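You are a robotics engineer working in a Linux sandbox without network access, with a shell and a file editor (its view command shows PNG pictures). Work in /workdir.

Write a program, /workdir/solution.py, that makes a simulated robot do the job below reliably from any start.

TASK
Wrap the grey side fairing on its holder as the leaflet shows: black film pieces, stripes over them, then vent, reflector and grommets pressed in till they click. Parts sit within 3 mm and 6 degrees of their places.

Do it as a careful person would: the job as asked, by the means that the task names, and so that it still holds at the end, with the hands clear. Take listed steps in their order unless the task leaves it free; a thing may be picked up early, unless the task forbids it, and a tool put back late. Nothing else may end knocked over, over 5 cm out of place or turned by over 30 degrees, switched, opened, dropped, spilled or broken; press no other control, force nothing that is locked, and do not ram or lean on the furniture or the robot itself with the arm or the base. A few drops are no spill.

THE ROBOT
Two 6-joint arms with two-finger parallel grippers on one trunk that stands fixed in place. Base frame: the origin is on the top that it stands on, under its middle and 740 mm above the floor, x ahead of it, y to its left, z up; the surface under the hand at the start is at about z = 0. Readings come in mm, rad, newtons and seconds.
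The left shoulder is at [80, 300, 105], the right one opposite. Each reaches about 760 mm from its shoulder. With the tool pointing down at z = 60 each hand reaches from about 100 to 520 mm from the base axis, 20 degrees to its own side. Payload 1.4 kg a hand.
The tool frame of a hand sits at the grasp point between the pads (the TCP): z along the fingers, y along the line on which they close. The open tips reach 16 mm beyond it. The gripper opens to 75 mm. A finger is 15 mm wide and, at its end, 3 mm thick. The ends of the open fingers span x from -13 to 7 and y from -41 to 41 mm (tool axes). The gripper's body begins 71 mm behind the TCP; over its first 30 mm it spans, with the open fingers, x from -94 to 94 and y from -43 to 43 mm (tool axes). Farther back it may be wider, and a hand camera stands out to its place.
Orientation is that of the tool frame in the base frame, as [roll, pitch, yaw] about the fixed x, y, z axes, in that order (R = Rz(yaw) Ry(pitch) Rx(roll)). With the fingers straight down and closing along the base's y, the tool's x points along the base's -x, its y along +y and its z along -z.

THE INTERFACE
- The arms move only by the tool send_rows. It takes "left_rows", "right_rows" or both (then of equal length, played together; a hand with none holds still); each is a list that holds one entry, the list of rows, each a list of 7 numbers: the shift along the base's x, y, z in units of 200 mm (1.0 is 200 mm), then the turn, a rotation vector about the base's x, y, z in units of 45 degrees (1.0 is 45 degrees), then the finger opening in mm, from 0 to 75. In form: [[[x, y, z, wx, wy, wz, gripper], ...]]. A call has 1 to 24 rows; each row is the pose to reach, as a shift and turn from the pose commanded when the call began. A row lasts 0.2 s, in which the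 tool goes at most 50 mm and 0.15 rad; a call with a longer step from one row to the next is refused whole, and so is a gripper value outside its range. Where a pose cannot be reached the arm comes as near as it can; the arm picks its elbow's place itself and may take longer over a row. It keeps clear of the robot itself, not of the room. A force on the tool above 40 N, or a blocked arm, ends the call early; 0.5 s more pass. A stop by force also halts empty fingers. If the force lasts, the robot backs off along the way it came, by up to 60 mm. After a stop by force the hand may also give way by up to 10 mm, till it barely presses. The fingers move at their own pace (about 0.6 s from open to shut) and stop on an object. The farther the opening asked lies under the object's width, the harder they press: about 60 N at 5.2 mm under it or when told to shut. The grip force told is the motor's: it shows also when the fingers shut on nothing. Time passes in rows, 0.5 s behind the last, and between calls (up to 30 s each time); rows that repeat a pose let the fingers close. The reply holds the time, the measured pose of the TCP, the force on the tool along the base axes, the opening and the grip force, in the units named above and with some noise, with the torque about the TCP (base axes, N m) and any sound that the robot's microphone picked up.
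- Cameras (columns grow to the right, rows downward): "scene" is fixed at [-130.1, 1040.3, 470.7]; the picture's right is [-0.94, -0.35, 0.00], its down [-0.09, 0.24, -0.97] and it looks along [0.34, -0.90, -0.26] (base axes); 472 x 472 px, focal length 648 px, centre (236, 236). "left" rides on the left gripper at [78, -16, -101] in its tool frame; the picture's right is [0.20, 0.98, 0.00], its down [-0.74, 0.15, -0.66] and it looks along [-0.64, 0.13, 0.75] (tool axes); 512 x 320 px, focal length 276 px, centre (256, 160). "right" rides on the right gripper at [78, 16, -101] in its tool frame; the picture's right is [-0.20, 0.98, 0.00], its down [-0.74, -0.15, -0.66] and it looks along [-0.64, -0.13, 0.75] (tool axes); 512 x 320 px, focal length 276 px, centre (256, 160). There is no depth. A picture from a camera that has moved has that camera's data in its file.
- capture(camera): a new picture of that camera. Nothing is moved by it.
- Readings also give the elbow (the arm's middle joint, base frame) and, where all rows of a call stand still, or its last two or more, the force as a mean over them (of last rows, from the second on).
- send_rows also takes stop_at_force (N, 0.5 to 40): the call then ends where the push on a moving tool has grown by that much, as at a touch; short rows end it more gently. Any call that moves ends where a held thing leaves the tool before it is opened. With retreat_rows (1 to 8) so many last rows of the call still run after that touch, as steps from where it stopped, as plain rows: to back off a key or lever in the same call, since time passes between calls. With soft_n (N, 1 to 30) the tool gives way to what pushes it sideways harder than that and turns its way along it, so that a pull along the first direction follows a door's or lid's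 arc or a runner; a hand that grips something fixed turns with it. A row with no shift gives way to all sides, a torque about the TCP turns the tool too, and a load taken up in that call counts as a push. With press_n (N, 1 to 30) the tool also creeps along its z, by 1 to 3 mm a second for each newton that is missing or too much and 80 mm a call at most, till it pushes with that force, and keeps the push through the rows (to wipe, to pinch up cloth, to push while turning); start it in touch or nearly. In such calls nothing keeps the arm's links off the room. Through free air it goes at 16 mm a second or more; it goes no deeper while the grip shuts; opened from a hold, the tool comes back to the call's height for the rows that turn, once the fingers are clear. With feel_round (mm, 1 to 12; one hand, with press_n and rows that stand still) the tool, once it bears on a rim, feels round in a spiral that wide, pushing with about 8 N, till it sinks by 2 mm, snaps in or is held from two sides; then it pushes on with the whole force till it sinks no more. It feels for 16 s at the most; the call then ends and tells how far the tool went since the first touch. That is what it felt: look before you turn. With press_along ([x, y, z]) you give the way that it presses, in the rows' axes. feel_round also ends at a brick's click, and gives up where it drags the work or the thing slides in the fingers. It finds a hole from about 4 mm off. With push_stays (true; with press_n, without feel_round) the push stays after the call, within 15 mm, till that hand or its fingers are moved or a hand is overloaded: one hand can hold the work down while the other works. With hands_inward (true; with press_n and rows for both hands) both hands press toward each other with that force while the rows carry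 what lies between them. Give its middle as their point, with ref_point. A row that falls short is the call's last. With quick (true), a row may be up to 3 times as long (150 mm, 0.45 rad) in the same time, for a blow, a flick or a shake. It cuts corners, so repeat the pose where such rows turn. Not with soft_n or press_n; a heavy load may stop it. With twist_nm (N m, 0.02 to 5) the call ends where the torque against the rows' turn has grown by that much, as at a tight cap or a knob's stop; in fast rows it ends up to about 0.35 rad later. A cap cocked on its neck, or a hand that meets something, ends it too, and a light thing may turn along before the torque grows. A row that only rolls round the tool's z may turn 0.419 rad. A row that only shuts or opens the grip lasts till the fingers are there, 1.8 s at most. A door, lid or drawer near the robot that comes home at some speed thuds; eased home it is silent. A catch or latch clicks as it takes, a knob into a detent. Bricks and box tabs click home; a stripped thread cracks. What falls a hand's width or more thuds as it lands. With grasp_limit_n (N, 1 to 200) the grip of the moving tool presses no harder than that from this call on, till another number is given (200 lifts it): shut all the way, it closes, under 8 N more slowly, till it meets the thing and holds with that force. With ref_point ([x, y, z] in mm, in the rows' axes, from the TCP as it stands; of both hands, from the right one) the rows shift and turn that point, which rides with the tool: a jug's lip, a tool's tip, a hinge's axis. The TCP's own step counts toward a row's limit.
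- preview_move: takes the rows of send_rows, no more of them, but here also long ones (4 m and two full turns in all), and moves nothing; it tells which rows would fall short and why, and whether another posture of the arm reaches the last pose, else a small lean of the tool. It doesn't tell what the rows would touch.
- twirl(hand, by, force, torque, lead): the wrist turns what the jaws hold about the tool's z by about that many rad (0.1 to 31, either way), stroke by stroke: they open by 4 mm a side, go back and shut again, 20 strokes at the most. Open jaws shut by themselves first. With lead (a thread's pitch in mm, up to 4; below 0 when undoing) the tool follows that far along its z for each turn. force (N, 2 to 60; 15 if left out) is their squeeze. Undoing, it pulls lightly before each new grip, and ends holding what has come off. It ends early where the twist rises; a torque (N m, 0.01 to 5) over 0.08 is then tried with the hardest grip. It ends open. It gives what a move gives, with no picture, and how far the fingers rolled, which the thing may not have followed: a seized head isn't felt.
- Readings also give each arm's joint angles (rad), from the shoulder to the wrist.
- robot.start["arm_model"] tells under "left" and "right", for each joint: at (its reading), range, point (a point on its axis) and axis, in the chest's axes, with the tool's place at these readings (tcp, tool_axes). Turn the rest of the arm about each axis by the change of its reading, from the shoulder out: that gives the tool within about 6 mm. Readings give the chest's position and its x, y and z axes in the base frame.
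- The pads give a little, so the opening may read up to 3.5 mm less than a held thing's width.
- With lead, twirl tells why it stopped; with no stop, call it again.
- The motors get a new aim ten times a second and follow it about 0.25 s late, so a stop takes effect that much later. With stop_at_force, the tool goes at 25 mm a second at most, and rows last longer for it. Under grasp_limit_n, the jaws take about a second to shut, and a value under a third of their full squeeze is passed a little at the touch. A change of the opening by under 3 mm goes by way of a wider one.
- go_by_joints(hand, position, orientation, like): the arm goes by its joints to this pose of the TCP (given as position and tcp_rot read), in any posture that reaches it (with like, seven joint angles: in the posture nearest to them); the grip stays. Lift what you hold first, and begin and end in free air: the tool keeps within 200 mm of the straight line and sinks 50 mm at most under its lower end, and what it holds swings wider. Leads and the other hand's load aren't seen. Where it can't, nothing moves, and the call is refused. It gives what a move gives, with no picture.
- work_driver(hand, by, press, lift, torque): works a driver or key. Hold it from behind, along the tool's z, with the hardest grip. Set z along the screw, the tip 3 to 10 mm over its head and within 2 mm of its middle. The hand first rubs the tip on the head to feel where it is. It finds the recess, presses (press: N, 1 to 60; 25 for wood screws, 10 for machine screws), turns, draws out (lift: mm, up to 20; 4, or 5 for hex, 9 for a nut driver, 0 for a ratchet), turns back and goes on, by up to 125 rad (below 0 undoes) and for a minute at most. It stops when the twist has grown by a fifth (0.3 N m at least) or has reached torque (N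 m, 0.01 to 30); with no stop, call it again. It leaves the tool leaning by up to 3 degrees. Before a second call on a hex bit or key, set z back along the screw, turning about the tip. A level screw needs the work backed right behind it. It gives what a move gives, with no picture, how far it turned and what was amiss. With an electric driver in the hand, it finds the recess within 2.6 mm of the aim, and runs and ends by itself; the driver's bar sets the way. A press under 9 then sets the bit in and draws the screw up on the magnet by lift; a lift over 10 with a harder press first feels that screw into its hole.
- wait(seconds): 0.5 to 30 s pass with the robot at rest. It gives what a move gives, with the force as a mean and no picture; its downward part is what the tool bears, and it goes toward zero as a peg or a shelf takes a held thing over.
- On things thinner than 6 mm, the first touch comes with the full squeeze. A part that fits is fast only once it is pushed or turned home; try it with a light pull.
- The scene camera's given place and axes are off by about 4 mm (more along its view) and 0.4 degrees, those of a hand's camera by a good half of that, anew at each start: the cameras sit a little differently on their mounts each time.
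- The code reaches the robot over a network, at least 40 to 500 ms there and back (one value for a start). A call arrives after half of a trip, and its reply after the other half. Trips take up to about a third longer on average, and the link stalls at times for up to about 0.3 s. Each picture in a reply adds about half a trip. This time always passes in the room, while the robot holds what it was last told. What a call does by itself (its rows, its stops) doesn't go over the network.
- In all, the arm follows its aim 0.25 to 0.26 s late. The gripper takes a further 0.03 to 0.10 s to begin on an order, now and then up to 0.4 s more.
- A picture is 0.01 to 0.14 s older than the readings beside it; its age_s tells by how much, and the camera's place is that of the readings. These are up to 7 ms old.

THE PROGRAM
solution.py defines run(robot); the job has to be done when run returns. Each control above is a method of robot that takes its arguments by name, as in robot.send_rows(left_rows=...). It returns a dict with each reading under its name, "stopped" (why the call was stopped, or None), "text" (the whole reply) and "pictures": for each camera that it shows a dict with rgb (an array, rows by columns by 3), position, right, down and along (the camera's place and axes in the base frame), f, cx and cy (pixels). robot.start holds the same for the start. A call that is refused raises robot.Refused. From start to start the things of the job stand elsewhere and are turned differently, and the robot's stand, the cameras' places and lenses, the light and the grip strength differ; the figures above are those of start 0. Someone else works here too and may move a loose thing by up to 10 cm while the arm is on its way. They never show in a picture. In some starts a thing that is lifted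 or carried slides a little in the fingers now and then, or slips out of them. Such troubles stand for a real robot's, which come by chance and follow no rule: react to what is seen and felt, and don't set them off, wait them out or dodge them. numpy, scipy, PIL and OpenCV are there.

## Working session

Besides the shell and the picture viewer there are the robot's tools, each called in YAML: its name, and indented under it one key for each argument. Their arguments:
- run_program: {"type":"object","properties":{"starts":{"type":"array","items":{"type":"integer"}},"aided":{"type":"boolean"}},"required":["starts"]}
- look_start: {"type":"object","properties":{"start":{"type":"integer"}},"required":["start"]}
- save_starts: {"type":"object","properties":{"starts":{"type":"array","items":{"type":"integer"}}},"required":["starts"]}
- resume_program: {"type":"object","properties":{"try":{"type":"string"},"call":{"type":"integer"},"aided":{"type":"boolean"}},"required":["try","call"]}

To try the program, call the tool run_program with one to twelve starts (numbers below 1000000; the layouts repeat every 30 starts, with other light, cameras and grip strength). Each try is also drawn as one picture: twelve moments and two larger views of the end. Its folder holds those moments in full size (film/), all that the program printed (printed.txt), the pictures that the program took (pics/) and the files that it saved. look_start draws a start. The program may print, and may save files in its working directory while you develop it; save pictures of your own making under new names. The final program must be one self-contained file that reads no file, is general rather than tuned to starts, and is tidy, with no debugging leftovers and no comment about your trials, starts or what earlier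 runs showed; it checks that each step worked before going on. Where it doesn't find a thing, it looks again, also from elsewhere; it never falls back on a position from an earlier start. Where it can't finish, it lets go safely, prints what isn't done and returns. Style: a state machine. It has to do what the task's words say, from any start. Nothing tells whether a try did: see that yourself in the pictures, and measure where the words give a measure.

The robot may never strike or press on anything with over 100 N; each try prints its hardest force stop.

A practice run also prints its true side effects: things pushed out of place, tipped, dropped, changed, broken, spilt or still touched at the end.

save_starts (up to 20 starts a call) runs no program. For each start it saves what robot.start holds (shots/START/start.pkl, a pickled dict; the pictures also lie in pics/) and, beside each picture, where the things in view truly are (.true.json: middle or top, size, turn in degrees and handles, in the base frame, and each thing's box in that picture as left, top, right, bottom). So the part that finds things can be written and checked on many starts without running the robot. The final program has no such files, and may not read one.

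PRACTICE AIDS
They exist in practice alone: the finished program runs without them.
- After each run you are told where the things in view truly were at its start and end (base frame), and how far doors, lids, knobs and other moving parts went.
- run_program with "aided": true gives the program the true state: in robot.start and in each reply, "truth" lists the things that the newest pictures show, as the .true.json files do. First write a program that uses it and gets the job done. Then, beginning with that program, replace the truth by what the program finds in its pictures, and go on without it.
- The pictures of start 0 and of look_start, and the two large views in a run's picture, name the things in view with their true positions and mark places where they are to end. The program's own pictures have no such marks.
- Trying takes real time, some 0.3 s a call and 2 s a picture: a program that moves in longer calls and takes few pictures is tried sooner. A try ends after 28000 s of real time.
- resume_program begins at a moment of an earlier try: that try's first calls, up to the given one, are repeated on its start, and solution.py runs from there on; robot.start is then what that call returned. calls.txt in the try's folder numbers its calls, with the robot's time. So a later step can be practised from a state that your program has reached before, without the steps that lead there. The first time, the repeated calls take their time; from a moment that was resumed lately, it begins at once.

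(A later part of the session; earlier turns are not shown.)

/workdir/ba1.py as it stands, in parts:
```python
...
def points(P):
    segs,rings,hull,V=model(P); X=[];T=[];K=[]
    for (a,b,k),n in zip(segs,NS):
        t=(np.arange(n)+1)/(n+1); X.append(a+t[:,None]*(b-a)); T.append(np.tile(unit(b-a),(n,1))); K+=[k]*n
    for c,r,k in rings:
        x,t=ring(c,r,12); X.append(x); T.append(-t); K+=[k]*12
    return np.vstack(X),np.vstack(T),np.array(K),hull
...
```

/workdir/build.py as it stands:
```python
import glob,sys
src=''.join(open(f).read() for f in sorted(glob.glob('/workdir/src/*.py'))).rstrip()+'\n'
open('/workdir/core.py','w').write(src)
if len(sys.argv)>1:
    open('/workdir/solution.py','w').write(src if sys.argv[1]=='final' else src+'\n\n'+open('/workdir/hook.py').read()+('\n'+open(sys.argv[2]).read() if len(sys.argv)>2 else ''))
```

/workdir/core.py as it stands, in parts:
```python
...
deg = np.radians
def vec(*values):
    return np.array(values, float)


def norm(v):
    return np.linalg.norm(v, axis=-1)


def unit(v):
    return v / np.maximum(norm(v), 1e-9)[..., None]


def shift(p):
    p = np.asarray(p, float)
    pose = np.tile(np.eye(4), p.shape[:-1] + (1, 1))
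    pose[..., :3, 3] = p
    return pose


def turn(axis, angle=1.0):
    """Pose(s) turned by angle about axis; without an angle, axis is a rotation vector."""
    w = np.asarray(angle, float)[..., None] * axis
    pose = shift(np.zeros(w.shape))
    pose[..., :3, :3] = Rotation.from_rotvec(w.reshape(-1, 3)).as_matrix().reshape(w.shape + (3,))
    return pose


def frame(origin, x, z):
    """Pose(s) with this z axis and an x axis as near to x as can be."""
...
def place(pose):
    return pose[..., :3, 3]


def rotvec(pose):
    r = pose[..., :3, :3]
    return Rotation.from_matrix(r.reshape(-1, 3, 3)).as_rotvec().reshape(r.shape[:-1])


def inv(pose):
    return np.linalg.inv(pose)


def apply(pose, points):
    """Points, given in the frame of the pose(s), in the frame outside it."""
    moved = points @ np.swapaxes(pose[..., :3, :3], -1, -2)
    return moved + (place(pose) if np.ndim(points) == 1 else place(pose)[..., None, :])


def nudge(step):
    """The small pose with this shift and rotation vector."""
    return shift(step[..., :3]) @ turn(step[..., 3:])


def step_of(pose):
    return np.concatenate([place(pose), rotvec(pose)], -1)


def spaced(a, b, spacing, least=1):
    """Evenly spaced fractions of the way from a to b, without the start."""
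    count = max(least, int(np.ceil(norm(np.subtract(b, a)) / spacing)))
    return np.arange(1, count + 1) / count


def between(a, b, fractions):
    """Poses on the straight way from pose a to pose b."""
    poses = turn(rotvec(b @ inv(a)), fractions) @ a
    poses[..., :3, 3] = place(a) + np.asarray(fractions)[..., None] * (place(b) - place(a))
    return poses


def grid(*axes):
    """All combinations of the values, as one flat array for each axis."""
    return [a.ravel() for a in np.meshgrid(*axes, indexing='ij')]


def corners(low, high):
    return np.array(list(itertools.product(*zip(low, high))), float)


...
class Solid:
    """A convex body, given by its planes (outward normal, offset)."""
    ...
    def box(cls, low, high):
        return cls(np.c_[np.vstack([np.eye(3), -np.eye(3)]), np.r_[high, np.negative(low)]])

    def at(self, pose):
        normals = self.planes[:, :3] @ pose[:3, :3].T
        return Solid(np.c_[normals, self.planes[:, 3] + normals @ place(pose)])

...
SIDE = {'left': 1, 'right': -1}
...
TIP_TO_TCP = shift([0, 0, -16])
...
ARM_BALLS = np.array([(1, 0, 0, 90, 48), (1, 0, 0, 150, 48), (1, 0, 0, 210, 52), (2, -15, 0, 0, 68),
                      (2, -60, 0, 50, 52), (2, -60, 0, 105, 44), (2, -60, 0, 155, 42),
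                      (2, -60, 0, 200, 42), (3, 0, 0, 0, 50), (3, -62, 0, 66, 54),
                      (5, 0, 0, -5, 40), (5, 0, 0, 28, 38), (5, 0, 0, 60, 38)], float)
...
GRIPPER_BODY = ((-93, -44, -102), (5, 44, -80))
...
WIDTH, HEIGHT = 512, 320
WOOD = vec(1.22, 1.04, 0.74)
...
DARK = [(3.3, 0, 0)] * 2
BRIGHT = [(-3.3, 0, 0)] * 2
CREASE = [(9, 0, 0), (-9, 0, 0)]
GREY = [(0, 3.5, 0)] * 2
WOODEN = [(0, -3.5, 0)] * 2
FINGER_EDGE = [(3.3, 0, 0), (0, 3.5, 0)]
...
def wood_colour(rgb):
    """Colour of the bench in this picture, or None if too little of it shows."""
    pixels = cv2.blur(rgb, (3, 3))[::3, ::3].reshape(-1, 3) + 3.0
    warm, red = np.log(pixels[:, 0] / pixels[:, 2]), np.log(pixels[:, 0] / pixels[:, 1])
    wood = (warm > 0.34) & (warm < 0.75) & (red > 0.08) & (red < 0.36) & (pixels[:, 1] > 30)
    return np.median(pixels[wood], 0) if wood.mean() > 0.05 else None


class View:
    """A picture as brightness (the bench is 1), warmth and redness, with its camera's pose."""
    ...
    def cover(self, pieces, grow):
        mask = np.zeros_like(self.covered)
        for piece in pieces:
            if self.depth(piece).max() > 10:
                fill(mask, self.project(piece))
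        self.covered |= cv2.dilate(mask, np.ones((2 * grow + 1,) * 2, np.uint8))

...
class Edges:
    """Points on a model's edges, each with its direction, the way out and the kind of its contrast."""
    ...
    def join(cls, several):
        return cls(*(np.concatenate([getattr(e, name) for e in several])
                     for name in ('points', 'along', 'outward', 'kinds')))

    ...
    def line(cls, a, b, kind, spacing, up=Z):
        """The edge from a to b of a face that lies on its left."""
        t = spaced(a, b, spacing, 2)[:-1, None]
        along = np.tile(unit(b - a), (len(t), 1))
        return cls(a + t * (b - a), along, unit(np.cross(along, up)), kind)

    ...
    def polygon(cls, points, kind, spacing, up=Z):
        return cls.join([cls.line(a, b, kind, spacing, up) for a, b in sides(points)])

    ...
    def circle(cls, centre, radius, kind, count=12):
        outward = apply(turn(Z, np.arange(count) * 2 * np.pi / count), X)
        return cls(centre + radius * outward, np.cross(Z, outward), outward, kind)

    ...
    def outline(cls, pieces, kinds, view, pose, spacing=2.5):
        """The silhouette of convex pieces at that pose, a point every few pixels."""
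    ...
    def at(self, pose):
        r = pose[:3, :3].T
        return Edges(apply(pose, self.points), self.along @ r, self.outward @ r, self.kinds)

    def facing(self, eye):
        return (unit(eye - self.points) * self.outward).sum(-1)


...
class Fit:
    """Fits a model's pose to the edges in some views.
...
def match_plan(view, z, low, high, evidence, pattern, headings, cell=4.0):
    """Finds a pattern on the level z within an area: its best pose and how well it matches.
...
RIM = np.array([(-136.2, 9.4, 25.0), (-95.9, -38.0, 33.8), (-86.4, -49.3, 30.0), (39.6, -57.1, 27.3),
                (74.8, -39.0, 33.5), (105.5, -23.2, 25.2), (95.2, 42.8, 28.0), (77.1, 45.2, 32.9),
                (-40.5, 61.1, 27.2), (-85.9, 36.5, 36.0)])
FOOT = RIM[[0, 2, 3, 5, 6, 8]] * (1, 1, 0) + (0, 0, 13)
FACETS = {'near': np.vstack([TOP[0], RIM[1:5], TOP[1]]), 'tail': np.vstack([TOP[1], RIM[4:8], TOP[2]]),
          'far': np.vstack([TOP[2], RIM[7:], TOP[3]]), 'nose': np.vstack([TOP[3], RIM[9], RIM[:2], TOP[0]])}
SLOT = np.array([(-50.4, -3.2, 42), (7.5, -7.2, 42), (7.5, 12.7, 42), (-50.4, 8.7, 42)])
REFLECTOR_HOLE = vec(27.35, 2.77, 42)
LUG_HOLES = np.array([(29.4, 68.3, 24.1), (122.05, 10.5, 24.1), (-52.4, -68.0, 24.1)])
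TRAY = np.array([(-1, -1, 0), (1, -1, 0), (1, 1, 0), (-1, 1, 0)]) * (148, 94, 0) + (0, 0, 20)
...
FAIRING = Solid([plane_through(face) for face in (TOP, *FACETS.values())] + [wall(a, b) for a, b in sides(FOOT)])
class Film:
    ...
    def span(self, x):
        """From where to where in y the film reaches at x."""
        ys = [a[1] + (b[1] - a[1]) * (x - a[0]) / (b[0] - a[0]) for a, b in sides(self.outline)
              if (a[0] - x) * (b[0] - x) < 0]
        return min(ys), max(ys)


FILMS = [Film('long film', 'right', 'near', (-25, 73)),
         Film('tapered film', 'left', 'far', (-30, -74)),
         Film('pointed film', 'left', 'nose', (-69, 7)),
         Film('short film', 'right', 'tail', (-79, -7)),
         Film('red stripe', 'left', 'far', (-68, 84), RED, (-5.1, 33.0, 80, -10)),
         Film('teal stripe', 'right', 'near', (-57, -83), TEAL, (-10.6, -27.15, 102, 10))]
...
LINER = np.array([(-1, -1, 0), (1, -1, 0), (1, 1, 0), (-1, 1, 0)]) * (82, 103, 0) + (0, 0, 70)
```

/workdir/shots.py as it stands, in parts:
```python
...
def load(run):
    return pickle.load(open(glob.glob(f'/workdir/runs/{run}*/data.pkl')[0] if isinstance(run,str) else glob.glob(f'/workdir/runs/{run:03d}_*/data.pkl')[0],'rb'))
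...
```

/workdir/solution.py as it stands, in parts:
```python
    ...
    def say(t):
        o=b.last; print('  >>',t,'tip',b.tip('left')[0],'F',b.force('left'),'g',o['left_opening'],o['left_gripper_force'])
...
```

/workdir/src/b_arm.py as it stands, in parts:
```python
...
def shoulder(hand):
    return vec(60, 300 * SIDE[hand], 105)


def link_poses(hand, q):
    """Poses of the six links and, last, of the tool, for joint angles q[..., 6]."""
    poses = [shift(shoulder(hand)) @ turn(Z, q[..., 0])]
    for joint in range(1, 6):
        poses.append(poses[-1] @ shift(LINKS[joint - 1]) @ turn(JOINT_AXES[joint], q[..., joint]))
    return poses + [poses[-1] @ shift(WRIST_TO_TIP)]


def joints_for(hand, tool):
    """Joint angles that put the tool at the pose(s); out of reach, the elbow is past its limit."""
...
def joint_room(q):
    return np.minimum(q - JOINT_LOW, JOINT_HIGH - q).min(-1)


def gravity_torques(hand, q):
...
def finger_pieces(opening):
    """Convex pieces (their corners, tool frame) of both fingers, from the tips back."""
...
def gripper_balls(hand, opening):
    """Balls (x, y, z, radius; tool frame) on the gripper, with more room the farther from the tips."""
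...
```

View /workdir/v/m.png

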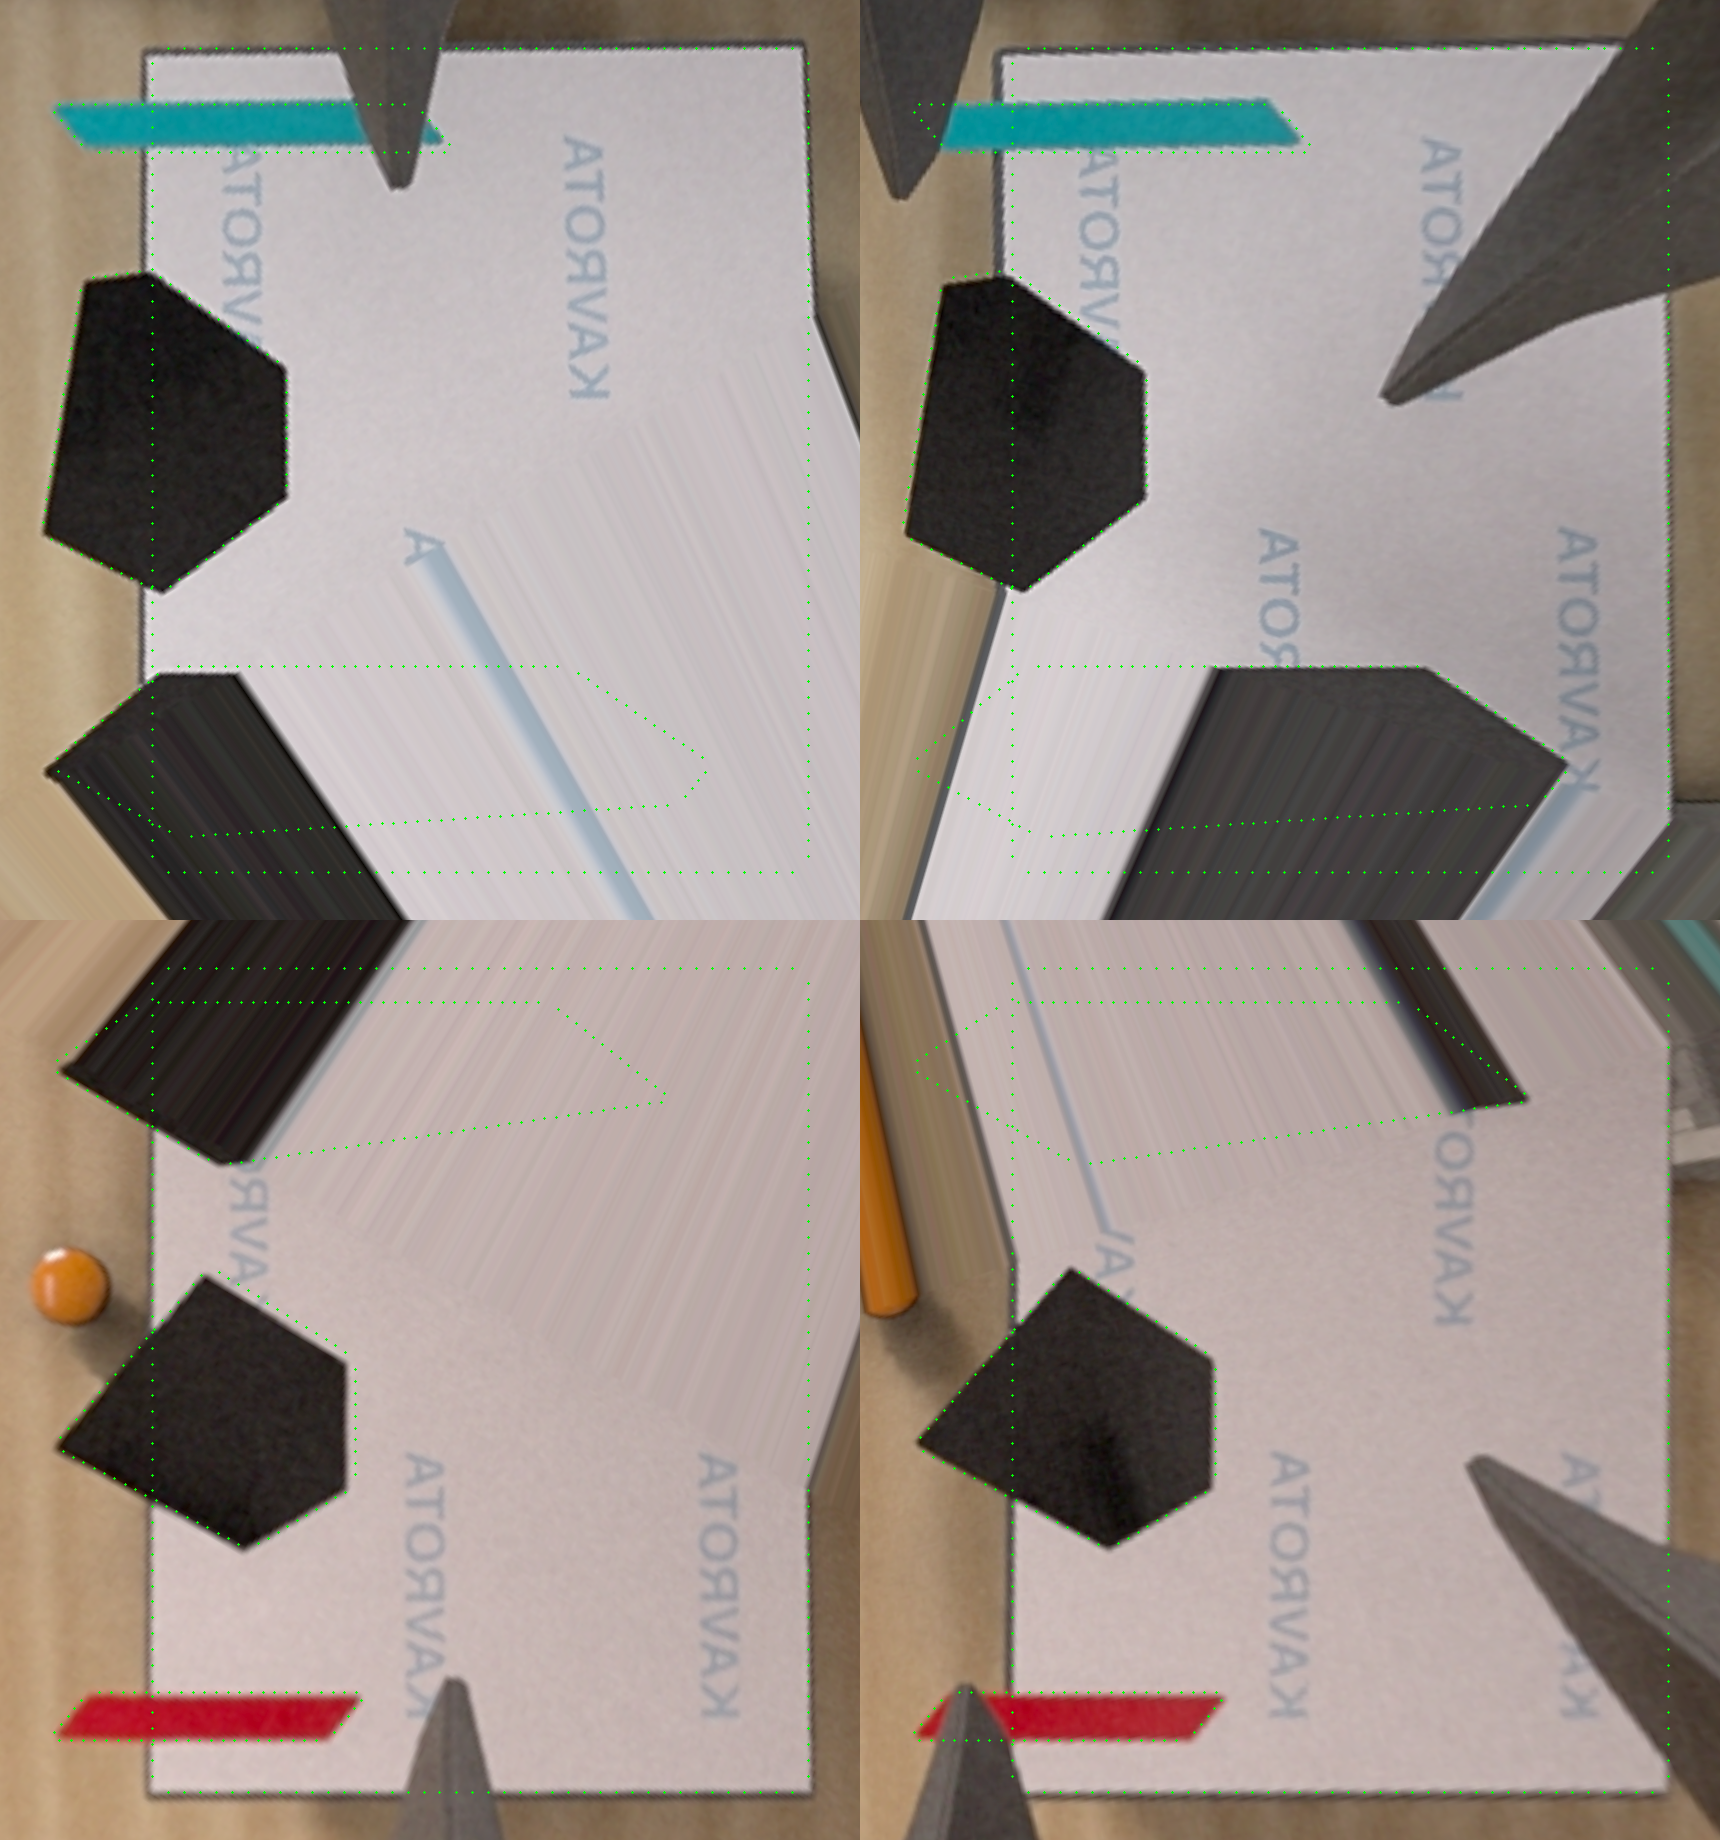

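```bash
cd /workdir; cat > src/e_robot.py <<'E'
# --------------------------------------------------------------------------------- the robot

SHUT = 0
DEAD_BAND = deg(0.2)
# How far an arm's errors may go: joint zeros, joint sag per N m, and shift and tilt of base and camera.
ERROR_SPREAD = np.r_[deg([1.5, 2, 3, 3, 3, 4]), deg([0.001, 0.3, 0.4, 1, 1.5, 1]),
                     6, 6, 4, deg([0.6, 0.8, 0.001]), 0.01, 0.01, 0.01, deg([0.25] * 3)]


class Trouble(Exception):
    """A step did not work."""


def camera_pose(picture):
    return frame(vec(*picture['position']), vec(*picture['right']), vec(*picture['along']))


def first_that(costs, works, limit=600):
    """Index of the cheapest candidate for which works(indices) is true, or None."""
    order = np.argsort(costs)[:limit]
    order = order[np.isfinite(costs[order])]
    for begin in range(0, len(order), 24):
        batch = order[begin:begin + 24]
        good = works(batch)
        if good.any():
            return batch[good.argmax()]
    return None


class Arm:
    """One arm. Joint angles q are always the motors' readings; tool poses are the true ones."""

    def __init__(self, robot, hand, bench):
        self.robot, self.hand, self.bench = robot, hand, bench
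        self.errors = np.zeros(len(ERROR_SPREAD))
        self.other = None
        self.load = np.zeros((0, 4))
        self.take_in(robot.start)
        self.aim, self.grip = self.tcp, self.opening
        picture = robot.start['pictures'][hand]
        self.told_mount = self.mount = TIP_TO_TCP @ inv(self.tcp) @ camera_pose(picture)
        self.wood = WOOD * np.median(picture['rgb'])
        self.random = np.random.default_rng(0)

    def take_in(self, reply):
        self.reply = reply
        self.tcp = shift(reply[self.hand + '_position'])
        self.tcp[:3, :3] = Rotation.from_euler('xyz', reply[self.hand + '_tcp_rot']).as_matrix()
        self.q = joints_for(self.hand, self.tcp @ inv(TIP_TO_TCP))
        self.opening = reply[self.hand + '_opening']
        self.force = vec(*reply[self.hand + '_ft_force'])

    # Where the arm truly is.

    def _bend(self, q, errors):
        return errors[..., :6] + errors[..., 6:12] * gravity_torques(self.hand, q)

    def _base(self, errors):
        foot = shift(shoulder(self.hand) * (1, 1, 0))
        return foot @ nudge(errors[..., 12:18]) @ inv(foot)

    def links(self, q, errors=None):
        errors = self.errors if errors is None else errors
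        base = self._base(errors)
        return [base @ link for link in link_poses(self.hand, q + self._bend(q, errors))]

    def camera(self, q, errors=None):
        errors = self.errors if errors is None else errors
        return self.links(q, errors)[-1] @ nudge(errors[..., 18:]) @ self.mount

    @property
    def tool(self):
        return self.links(self.q)[-1]

    def solve(self, tool):
        q = bent = joints_for(self.hand, inv(self._base(self.errors)) @ tool)
        for _ in range(3):
            q = bent - self._bend(q, self.errors)
        return q

    # What is in the way.

    def balls(self, q, opening):
        """Centres and radii of balls that cover the arm, the gripper and what it holds."""
        links = self.links(q)
        hand = np.vstack([gripper_balls(self.hand, opening), self.load])
        centres = [apply(links[int(link)], centre)[..., None, :]
                   for link, centre in zip(ARM_BALLS[:, 0], ARM_BALLS[:, 1:4])]
        return np.concatenate(centres + [apply(links[-1], hand[:, :3])], -2), np.r_[ARM_BALLS[:, 4], hand[:, 3]]

    def room(self, q, opening=None, touching=(), alone=False):
        """How far the arm stays from everything but the named things, for each row of q."""
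        centres, radii = self.balls(q, self.grip if opening is None else opening)
        room = (self.bench.distance(centres, touching) - radii).min(-1)
        wrist = slice(len(ARM_BALLS) - 4, None)
        trunk = np.concatenate([centres[:, :3], np.tile(shoulder(self.hand) - 25 * Z, (len(q), 1, 1))], 1)
        own = norm(centres[:, wrist, None] - trunk[:, None]).min(-1) - radii[wrist] - 55
        room = np.minimum(room, own.min(-1))
        if not alone:
            room = np.minimum(room, self.gap(centres, radii, *self.other.balls(self.other.q, self.other.opening)))
        return np.where(joint_room(q) > 0.012, room, -np.inf)

    @staticmethod
    def gap(centres, radii, others, other_radii):
        squares = (centres ** 2).sum(-1)[..., None] + (others ** 2).sum(-1) - 2 * centres @ others.T
        return (np.sqrt(np.maximum(squares, 0)) - radii[:, None] - other_radii).min((-1, -2)) - 10

    def choose(self, tools, costs, margin, opening=None, touching=()):
        """The cheapest of these tool poses that is in reach and free, or None."""
        q = self.solve(tools)
        slack = joint_room(q)
        costs = np.where(slack > 0.04, costs + np.maximum(0.2 - slack, 0) * 5, np.inf)
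        best = first_that(costs, lambda i: self.room(q[i], opening, touching) > margin)
        return None if best is None else tools[best]

    def route(self, goal, opening):
        """Joint angles along a free way to the goal."""
        def leg(a, b):
            return a + spaced(a, b, 0.06)[:, None] * (b - a)

        def free(q):
            from_ends = np.minimum(norm(q - self.q), norm(q - goal))
            return (self.room(q, opening) > np.minimum(least + 40 * from_ends, 12)).all()

        def passes(*stops):
            path = np.vstack([leg(a, b) for a, b in zip((self.q, *stops), (*stops, goal))])
            return path if free(path[::4]) and free(path) else None

        ends = self.room(np.array([self.q, goal]), opening)
        least = min(ends[np.isfinite(ends)], default=0) - 1
        path = passes()
        for count, spread in ((1, 0.15), (1, 0.3), (2, 0.25), (2, 0.45), (3, 0.5)):
            if path is not None:
                break
            along = np.sort(self.random.uniform(-0.2, 1.2, (150, count)).clip(0, 1))[..., None]
            stops = self.q + along * (goal - self.q) + self.random.normal(0, spread, (150, count, 6))
            stops = stops[self.room(stops.reshape(-1, 6), opening).reshape(-1, count).min(1) > 15]
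            lengths = [norm(np.diff([self.q, *s, goal], axis=0)).sum() for s in stops]
            tried = (passes(*stops[i]) for i in np.argsort(lengths)[:25])
            path = next((p for p in tried if p is not None), None)
        if path is None:
            raise Trouble(f'the {self.hand} arm finds no free way')
        return path

    # Moving.

    def _rows(self, tcps, grips):
        return [[[*map(float, (place(tcp) - place(self.aim)) / 200),
                  *map(float, rotvec(tcp @ inv(self.aim)) / deg(45)), float(np.clip(grip, 0, 75))]
                 for tcp, grip in zip(tcps, grips)]]

    def send(self, tcps, grips, **options):
        """Plays TCP poses as the motors count them; tells whether all of them were played."""
        for begin in range(0, len(tcps), 24):
            part, part_grips = tcps[begin:begin + 24], grips[begin:begin + 24]
            reply = self.robot.send_rows(**{self.hand + '_rows': self._rows(part, part_grips)}, **options)
            self.take_in(reply)
            self.other.take_in(reply)
            self.aim, self.grip = part[-1], part_grips[-1]
            if reply['stopped'] or 'out of reach' in reply['text']:
                self.aim = self.tcp
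                return False
        return True

    def follow(self, path, pace=40, grip=None, rest=0, in_air=True, **options):
        """Goes through these joint angles at pace mm a row, leading each joint by its dead band."""
        if joint_room(path).min() < 0:
            raise Trouble(f'a pose is out of reach of the {self.hand} arm')
        start = joints_for(self.hand, self.aim @ inv(TIP_TO_TCP))
        lead = np.clip(start - self.q, -DEAD_BAND, DEAD_BAND)
        path = np.vstack([start - lead, path])
        tcps = link_poses(self.hand, path)[-1] @ TIP_TO_TCP
        steps = np.maximum(norm(np.diff(place(tcps), axis=0)) / pace,
                           norm(rotvec(tcps[1:] @ inv(tcps[:-1]))) / min(0.12, pace / 200))
        clock = np.r_[0, np.cumsum(steps + 1e-6)]
        ticks = spaced([0], clock[-1:], 1) * clock[-1]
        rows, previous = [], path[0]
        for q in np.stack([np.interp(ticks, clock, angles) for angles in path.T], 1):
            lead, previous = np.clip(lead + 3 * (q - previous), -DEAD_BAND, DEAD_BAND), q
            rows.append(q + lead)
        tcps = link_poses(self.hand, np.array(rows + rows[-1:] * rest))[-1] @ TIP_TO_TCP
        done = self.send(tcps, [self.grip if grip is None else grip] * len(tcps), **options)
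        if done and in_air:
            reached = link_poses(self.hand, self.q + lead)[-1] @ TIP_TO_TCP
            self.aim = between(self.aim, reached, 0.5 if norm(place(reached) - place(self.aim)) < 6 else 1.0)
        return done

    def glide(self, *tools, **options):
        """Goes in straight lines through the tool poses."""
        stops = [self.tool, *tools]
        poses = np.concatenate([between(a, b, spaced(place(a), place(b), 6, 3)) for a, b in zip(stops, stops[1:])])
        return self.follow(self.solve(poses), **options)

    def travel(self, tool, grip=None, **options):
        """Goes to the tool pose by a free way."""
        widest = max(self.opening, self.grip if grip is None else grip)
        if not self.follow(self.route(self.solve(tool), widest), grip=grip, **options):
            raise Trouble(f'the {self.hand} arm was stopped on its way')

    def settle(self, tool, within, tries=4):
        """Corrects the tool's place until it is that near to the pose."""
        for _ in range(tries):
            if norm(place(self.tool) - place(tool)) < within:
                break
            self.glide(tool, pace=5, rest=2)

    def set_grip(self, grip, **options):
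        self.send(np.array([self.aim] * 2), [grip] * 2, **options)

    # Looking.

    def view_of(self, picture):
        rgb = picture['rgb'].astype(np.float32)
        wood = wood_colour(rgb)
        self.wood = self.wood if wood is None else wood
        q = joints_for(self.hand, camera_pose(picture) @ inv(self.told_mount))
        view = View(rgb, self.wood, picture['f'], self.camera(q))
        view.q, view.tool, view.opening = q, self.links(q)[-1], self.opening
        view.cover([apply(view.tool, p) for p in finger_pieces(self.opening) + [corners(*GRIPPER_BODY)]], 5)
        other = self.other
        view.cover([apply(other.tool, p) for p in finger_pieces(other.opening)], 5)
        centres, radii = other.balls(other.q, other.opening)
        ball = unit(corners(-np.ones(3), np.ones(3)))
        ball = 1.1 * np.vstack([ball, np.eye(3), -np.eye(3)])
        view.cover([c + r * ball for c, r in zip(centres, radii) if r > 10], 2)
        return view

    def snap(self):
        return self.view_of(self.robot.capture(camera=self.hand)['pictures'][self.hand])

    def viewpoint(self, target, distance, toward, pixel=(256, 65), wrist=(0, 0), stiffness=0.5):
        """A free tool pose from which the camera sees the target at that pixel, looking about toward."""
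        away, around = grid(deg([0, 9, 18, 28, 40]), deg(np.arange(0, 360, 45)))
        away, around = away[7:], around[7:]
        axes = frame(np.zeros(3), vec(0.3, 0.9, 0.1), toward) @ turn(Z, around) @ turn(X, away)
        eyes = target - distance * axes[:, :3, 2]
        sight = target + (eyes - target)[:, None] * np.linspace(35 / distance, 1, 12)[:, None]
        clear = self.bench.distance(sight, ('unknown',)).min(1) > 0
        which, roll = grid(np.flatnonzero(clear), deg(np.arange(0, 360, 12)))
        ray = frame(np.zeros(3), X, vec(pixel[0] - WIDTH / 2, pixel[1] - HEIGHT / 2, 276))
        tools = shift(eyes[which]) @ axes[which] @ turn(Z, roll) @ inv(ray) @ inv(self.mount)
        q = joints_for(self.hand, tools)
        costs = away[which] / deg(20) + stiffness * (2 * abs(q[:, 4] - wrist[0]) + abs(q[:, 5] - wrist[1]))
        return self.choose(tools, costs, 12)

    def look_at(self, target, distance, toward, **options):
        """Goes to such a viewpoint and takes a picture; None if there is none."""
        tool = self.viewpoint(target, distance, toward, **options)
        if tool is None:
            return None
        self.travel(tool, rest=2)
        return self.snap()


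class Bench:
    """What stands on the bench, as far as it is known."""

    def __init__(self):
        self.solids = {'bench': Solid([(0, 0, 1, 0)]), 'pole': Solid.box((-200, -60, 0), (55, 60, 900)),
                       'unknown': Solid([(0, 0, 1, 125)]), 'back': Solid([(-0.92, 0, 0.39, -480)])}

    def distance(self, points, but=()):
        return np.min([solid.distance(points) for name, solid in self.solids.items() if name not in but], 0)

    def hides(self, points, eye, but=()):
        return np.any([solid.hides(points, eye) for name, solid in self.solids.items() if name not in but], 0)

    def set_fairing(self, pose):
        """Enters the fairing and the fixtures round its holder."""
        for name, solid in (('fairing', FAIRING), ('holder', Solid.box((-148, -94, 0), (148, 94, 20))),
                            ('back', Solid([(0, -0.87, 0.5, -220)])),
                            ('rack', Solid.box((458, -75, 0), (600, 210, 20))),
                            ('panels', Solid.box((472, -5, 0), (600, 155, 125))),
                            ('rolls', Solid.box((250, 300, 0), (700, 500, 450)))):
            self.solids[name] = solid.at(pose)

    def set_block(self, hand, pose):
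        self.solids[hand + ' block'] = Solid.box((-84, -105, 0), (84, 105, 71)).at(pose)


class Calibration:
    """Finds the errors of both arms, and where the fairing is, from all fits to the fairing."""

    def __init__(self, arms):
        self.arms, self.sightings, self.fairing = arms, {arm: [] for arm in arms}, None

    def add(self, arm, view, fit):
        noise = np.diag(np.r_[[0.6] * 3, [deg(0.2)] * 3] ** 2)
        trust = np.linalg.cholesky(np.linalg.inv(np.linalg.inv(fit.info + 1e-4 * np.eye(6)) + noise)).T
        self.sightings[arm].append((view.q, inv(fit.pose) @ view.camera, trust))
        if self.fairing is None:
            self.fairing = frame(place(fit.pose) * (1, 1, 0), fit.pose[:3, 0], Z)
        for _ in range(3):
            self._improve()

    def _improve(self):
        size = len(ERROR_SPREAD)
        spread = np.r_[ERROR_SPREAD, ERROR_SPREAD, 100, 100, 0.5]
        state = np.r_[self.arms[0].errors, self.arms[1].errors, 0, 0, 0] / spread
        normal, pull = np.eye(len(state)), -state
        for k, arm in enumerate(self.arms):
            if not self.sightings[arm]:
                continue
            q, seen, trust = map(np.array, zip(*self.sightings[arm]))
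            own = np.r_[k * size + np.arange(size), -3, -2, -1]
            trials = (state[own] + 1e-4 * np.eye(size + 4, size + 3, -1))[:, None] * spread[own]
            fairing = self.fairing @ self._slide(trials[..., size:])
            misses = step_of(seen @ inv(arm.camera(q, trials[..., :size])) @ fairing)
            misses = np.einsum('nij,tnj->tni', trust, misses)
            misses = (misses / np.sqrt(1 + norm(misses[0]) / 8)[:, None]).reshape(len(trials), -1)
            slopes = (misses[1:] - misses[0]) / 1e-4
            normal[np.ix_(own, own)] += slopes @ slopes.T
            pull[own] -= slopes @ misses[0]
        state = (state + np.linalg.solve(normal, pull)) * spread
        self.arms[0].errors, self.arms[1].errors = state[:size], state[size:-3]
        self.fairing = self.fairing @ self._slide(state[-3:])

    @staticmethod
    def _slide(step):
        return shift(step * (1, 1, 0)) @ turn(Z, step[..., 2])


E
cat > src/f_find.py <<'E'
# ---------------------------------------------------------------------------- finding things

FREE = vec(30, 30, 30, 0.15, 0.15, 0.15)
NEARLY_KNOWN = vec(3, 3, 2, 0.015, 0.015, 0.015)


def step_up(value, level, width):
    return np.clip((value - level) / width + 0.5, 0, 1)


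def finger_edges(view, pose):
    pieces = finger_pieces(view.opening)
    edges = Edges.outline(pieces, [FINGER_EDGE] * len(pieces), view, pose)
    return edges[edges.points[:, 2] > -50]


def fairing_edges(view, pose, done):
    """The edges that the fairing shows when the things in done are on it."""
    eye = apply(inv(pose), view.eye)
    rim, foot = Edges.polygon(RIM, GREY, 4), Edges.polygon(FOOT, GREY, 4)
    several = [rim[rim.facing(eye) < 0], foot[foot.facing(eye) > 0.1]]
    wrapped = {film.facet for film in FILMS if film.name in done}
    for name, facet in FACETS.items():
        if name not in wrapped:
            several.append(Edges.line(facet[-1], facet[0], CREASE, 4))
            if not wrapped:
                several.append(Edges.line(facet[0], facet[1], CREASE, 4))
    openings = [Edges.circle(hole, 5.4, WOODEN) for k, hole in enumerate(LUG_HOLES) if f'grommet {k + 1}' not in done]
    if 'vent' not in done:
        openings += [Edges.polygon(SLOT, DARK, 3), Edges.circle(REFLECTOR_HOLE, 3.3, DARK)]
    edges = Edges.join(several + [e[e.facing(eye) > -0.1] for e in openings])
    return edges[~FAIRING.hides(edges.points, eye)]


def fit_fairing(view, guess, done, spread=FREE, reaches=(10, 7, 5, 3, 2, 2)):
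    """The fairing's pose in the view, or None."""
    fit = Fit([view], lambda v, pose: fairing_edges(v, pose, done), guess, spread, reaches)
    return fit if fit.found >= 45 and fit.share > 0.62 else None


def spot_fairing(view, low, high):
    """Looks for the grey fairing on its wooden holder in this area."""
    pose, score = match_plan(view, 28, low, high, lambda light, warm, red: 1 - 2 * step_up(warm, 0.22, 0.15),
                             [(TRAY * 1.1, -0.6), (FOOT, 1)], deg(np.arange(-120, -59, 5)))
    return fit_fairing(view, pose, (), reaches=(16, 12, 10, 7, 5, 3, 2, 2)) if score > 0.3 else None


def fit_block(view, guess, films, spread=FREE, reaches=(10, 7, 5, 3, 2, 2)):
    """The pose of a liner block that bears these films, or None."""
    border = Edges.polygon(LINER, BRIGHT, 4)
    several = []
    for film in films:
        low, high = film.span(-83 - film.on_liner[0, 3]) + film.on_liner[1, 3]
        border = border[(border.points[:, 0] > -80) | (abs(border.points[:, 1] - (low + high) / 2) > (high - low) / 2 + 3)]
        edges = Edges.polygon(film.outline, film.kind, 3).at(film.on_liner)
        several.append(edges[edges.points[:, 0] > -80])
    edges = Edges.join([border] + several)
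    fit = Fit([view], lambda v, pose: edges, guess, spread, reaches)
    return fit if fit.found >= 50 and fit.share > 0.7 else None


def spot_block(view, films, low, high):
    """Looks for a liner block that bears these films in this area."""
    def whiteness(light, warm, red):
        return 2 * step_up(light, 0.75, 0.3) * step_up(-np.hypot(warm, red), -0.22, 0.12) - 1

    pattern = [(LINER * 1.22, -0.7), (LINER, 1)] + [(apply(f.on_liner, f.outline), -1) for f in films]
    pose, score = match_plan(view, 70, low, high, whiteness, pattern, deg(np.arange(-60, 61, 4)))
    return fit_block(view, pose, films, reaches=(14, 10, 7, 5, 3, 2, 2)) if score > 0.3 else None


E
cat > src/g_job.py <<'E'
# ----------------------------------------------------------------------------------- the job

class Cell:
    """The robot at its bench, and what it knows of the things there."""

    def __init__(self, robot):
        self.bench = Bench()
        self.arms = {hand: Arm(robot, hand, self.bench) for hand in SIDE}
        left, right = self.arms.values()
        left.other, right.other = right, left
        self.calibration = Calibration([left, right])
        self.blocks = {}
        self.done = {}

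    @property
    def fairing(self):
        return self.calibration.fairing

    def park(self, arm):
        side = SIDE[arm.hand]
        x, y, z = grid([330, 290], [380, 440], [210, 250])
        tools = frame(np.c_[x, side * y, z], -X, vec(0.55, 0.15 * side, -0.82))
        tool = arm.choose(tools, np.arange(len(tools), dtype=float), 15)
        if tool is None:
            raise Trouble(f'the {arm.hand} arm finds no place to wait')
        if norm(place(tool) - place(arm.tool)) > 10:
            arm.travel(tool)

    def sight_fairing(self, arm, view, search=False):
        """Fits the fairing in the view and calibrates with it; gives the fit or None."""
        fit = None if self.fairing is None else fit_fairing(view, self.fairing, self.done)
        if fit is None and search:
            fit = spot_fairing(view, (100, -420), (520, 320))
        if fit is not None:
            self.calibration.add(arm, view, fit)
            self.bench.set_fairing(self.fairing)
        return fit

    def find_fairing(self, arm):
        side = SIDE[arm.hand]
        for y in (-50, -190, 90, -50):
            target = vec(300, y, 30) if self.fairing is None else place(self.fairing)
            view = arm.look_at(target, 390, vec(0.45, -0.3 * side + y / 1000, -0.85))
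            if view is not None and self.sight_fairing(arm, view, search=True):
                return
        raise Trouble('the fairing is not to be seen')

    def calibrate(self, arm):
        """Finds the camera's true mount from the fingers, and the arm's errors from views of the fairing."""
        side = SIDE[arm.hand]
        views = [arm.view_of(arm.robot.start['pictures'][arm.hand])]
        views[0].opening = arm.robot.start[arm.hand + '_opening']
        arm.set_grip(8)
        self.find_fairing(arm)
        good = 0
        for toward, wrist in (((0.5, -0.3, -0.8), (0, 0)), ((0.1, -0.5, -0.85), (-0.4, 0.8)),
                              ((0.6, -0.1, -0.8), (0.6, -0.2)), ((0.7, -0.55, -0.5), (0, -1.2)),
                              ((0.2, -0.8, -0.55), (-0.6, 1.5)), ((0.5, -0.6, -0.6), (-0.7, -0.4)),
                              ((0.3, -0.2, -0.9), (0.3, 0.6)), ((0.6, -0.4, -0.7), (0.3, -0.7))):
            view = arm.look_at(place(self.fairing) + 30 * Z, 280, vec(*toward) * (1, side, 1),
                               wrist=side * vec(*wrist), stiffness=1.5)
            if view is not None and self.sight_fairing(arm, view, search=True):
                views.append(view)
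                good += 1
        if good < 4:
            raise Trouble(f'the {arm.hand} camera sees the fairing too badly')
        for view in views:
            view.camera = arm.told_mount
            view.covered[:] = 0
        fit = Fit(views, finger_edges, np.eye(4), (2, 2, 2, 1e-4, 1e-4, 1e-4), (9, 6, 4, 2, 2))
        arm.mount = inv(fit.pose) @ arm.told_mount

    def films_on(self, hand):
        return [film for film in FILMS if film.hand == hand and film.name not in self.done]

    def find_block(self, arm):
        side = SIDE[arm.hand]
        around = place(self.fairing) + (115, 320 * side, 70)
        for aside, toward in (((0, 0, 0), (0.5, 0, -0.85)), ((-70, -60 * side, 0), (0.3, -0.2 * side, -0.9)),
                              ((0, 90 * side, 0), (0.6, 0.1 * side, -0.8))):
            view = arm.look_at(around + aside, 330, vec(*toward))
            fit = view and spot_block(view, self.films_on(arm.hand), around - 220, around + 220)
            if fit:
                self.blocks[arm.hand] = frame(place(fit.pose) * (1, 1, 0), fit.pose[:3, 0], Z)
                self.bench.set_block(arm.hand, self.blocks[arm.hand])
                return
        raise Trouble(f'the {arm.hand} liner block is not to be seen')

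    def survey(self):
        for arm in self.arms.values():
            up = shift(75 * Z) @ arm.tool
            outward = unit(np.cross(Z, place(up) - shoulder(arm.hand)))
            arm.glide(frame(place(up), up[:3, 0], apply(turn(outward, deg(-20)), -Z)))
        self.park(self.arms['right'])
        for arm in self.arms.values():
            self.calibrate(arm)
            self.park(arm)
        for arm in self.arms.values():
            self.find_block(arm)
        del self.bench.solids['unknown']


E
cat > hook.py <<'E'
# ---- dev hook (not in the final program)
import pickle as _pk, sys as _sys, time as _time, traceback as _tb
np.set_printoptions(precision=2,suppress=True,linewidth=200)
_REC=[]; _LOG=open('log.txt','w',buffering=1)
def log(*a): print(f'[{len(_REC)}]',*a,file=_LOG)
class _Robot:
    def __init__(s,r): s.r=r; s.start=r.start; s.Refused=r.Refused; _REC.append(('start',{},r.start)); s.n=0
    def __getattr__(s,name):
        def call(**k):
            o=getattr(s.r,name)(**k); _REC.append((name,k,o))
            if name=='capture': s.n+=1
            else:
                extra=[l for l in o['text'].split('\n') if l and not l.startswith(('t:','left_','right_','chest','left joints','right joints'))]
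                if extra and name!='preview_move': log('  !',name,[a for a in k if 'rows' in a],' | '.join(extra)[:300])
            return o
        return call
def dev(main):
    def run(robot):
        t=_time.process_time()
        try: main(_Robot(robot))
        except Exception: log(_tb.format_exc()); print('DEV CRASH')
        finally: log('cpu',_time.process_time()-t); _pk.dump(_REC,open('rec.pkl','wb'))
    return run
def watch(owner,name,say):
    f=getattr(owner,name) if not isinstance(owner,dict) else owner[name]
    def g(*a,**k):
        r=f(*a,**k); say(r,*a,**k); return r
    if isinstance(owner,dict): owner[name]=g
    else: setattr(owner,name,g)
def _st(T): return step_of(T)*[1,1,1,57.3,57.3,57.3]
_fit0=Fit.__init__
def _fit(s,views,e,pose,spread,reaches):
    _fit0(s,views,e,pose,spread,reaches); log('   fit',_sys._getframe(1).f_code.co_name,f'{s.found}/{s.seen}',_st(inv(pose)@s.pose))
Fit.__init__=_fit
E
cat > x_survey.py <<'E'
@dev
def run(robot):
    c=Cell(robot); c.survey()
    for h,a in c.arms.items():
        log(h,'errors',np.degrees(a.errors[:12]),a.errors[12:15],np.degrees(a.errors[15:18]),np.degrees(a.errors[21:]),'mount',place(a.mount)-place(a.told_mount),'block',_st(c.blocks[h]))
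    log('fairing',_st(c.fairing))
    for h,a in c.arms.items():
        for t,d in (((-20,-40,0),(0.5,0.3,-.8)),((-20,40,0),(0.5,-.3,-.8))):
            v=a.look_at(place(c.blocks[h])+t+70*Z,240,vec(*d))
            if v: fit_block(v,c.blocks[h],c.films_on(h))
        c.park(a)
E
python3 build.py dev x_survey.py
cat > fake.py <<'E'
"""kinematic stand-in robot for catching bugs offline (pictures are blank start pictures)"""
import pickle,sys,numpy as np,time
src=open('/workdir/solution.py').read(); G={}; import os; os.makedirs('/tmp/fake',exist_ok=True); os.chdir('/tmp/fake'); exec(compile(src,'solution.py','exec'),G); globals().update({k:v for k,v in G.items() if not k.startswith('__')})
class R:
    Refused=RuntimeError
    def __init__(s,i):
        s.start=pickle.load(open(f'/workdir/shots/{i}/start.pkl','rb')); s.o=dict(s.start)
    def T(s,h):
        T=shift(s.o[h+'_position']); T[:3,:3]=Rotation.from_euler('xyz',s.o[h+'_tcp_rot']).as_matrix(); return T
    def send_rows(s,**k):
        for h in SIDE:
            if h+'_rows' in k:
                r=np.array(k[h+'_rows'][0]); d=np.diff(np.vstack([np.zeros(7),r]),axis=0); assert norm(d[:,:3]).max()*200<50 and len(r)<=24
                r=r[-1]; T=s.T(h); U=turn(r[3:6]*deg(45))@T
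                s.o[h+'_position']=place(T)+r[:3]*200; s.o[h+'_tcp_rot']=Rotation.from_matrix(U[:3,:3]).as_euler('xyz'); s.o[h+'_opening']=r[6]
        return dict(s.o)
    def capture(s,camera):
        p=dict(s.start['pictures'][camera]); o=s.o; s.o=s.start; M=inv(s.T(camera))@camera_pose(p); s.o=o; C=s.T(camera)@M
        p.update(position=place(C),right=C[:3,0],along=C[:3,2]); return dict(pictures={camera:p})
if __name__=='__main__':
    t=time.time(); run(R(int(sys.argv[1]))); print(open('log.txt').read()[-2500:],time.time()-t)
E
python3 fake.py 3
```

```text
DEV CRASH
[7]    fit fit_fairing 59/269 [-9.49  3.48 11.23  2.01 -7.41 -4.84]
[9]    fit fit_fairing 60/240 [-15.22   9.02   8.98  12.05  -0.41   1.13]
[11]    fit fit_fairing 78/276 [16.43 19.78 -4.26  7.87 -4.6  -2.22]
[11] Traceback (most recent call last):
  File "solution.py", line 1045, in run
    try: main(_Robot(robot))
         ~~~~^^^^^^^^^^^^^^^
  File "solution.py", line 1063, in run
    c=Cell(robot); c.survey()
                   ~~~~~~~~^^
  File "solution.py", line 1019, in survey
    self.calibrate(arm)
    ~~~~~~~~~~~~~~^^^^^
  File "solution.py", line 977, in calibrate
    self.find_fairing(arm)
    ~~~~~~~~~~~~~~~~~^^^^^
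  File "solution.py", line 969, in find_fairing
    raise Trouble('the fairing is not to be seen')
Trouble: the fairing is not to be seen

[11] cpu 0.68046957
 0.6863529682159424
```

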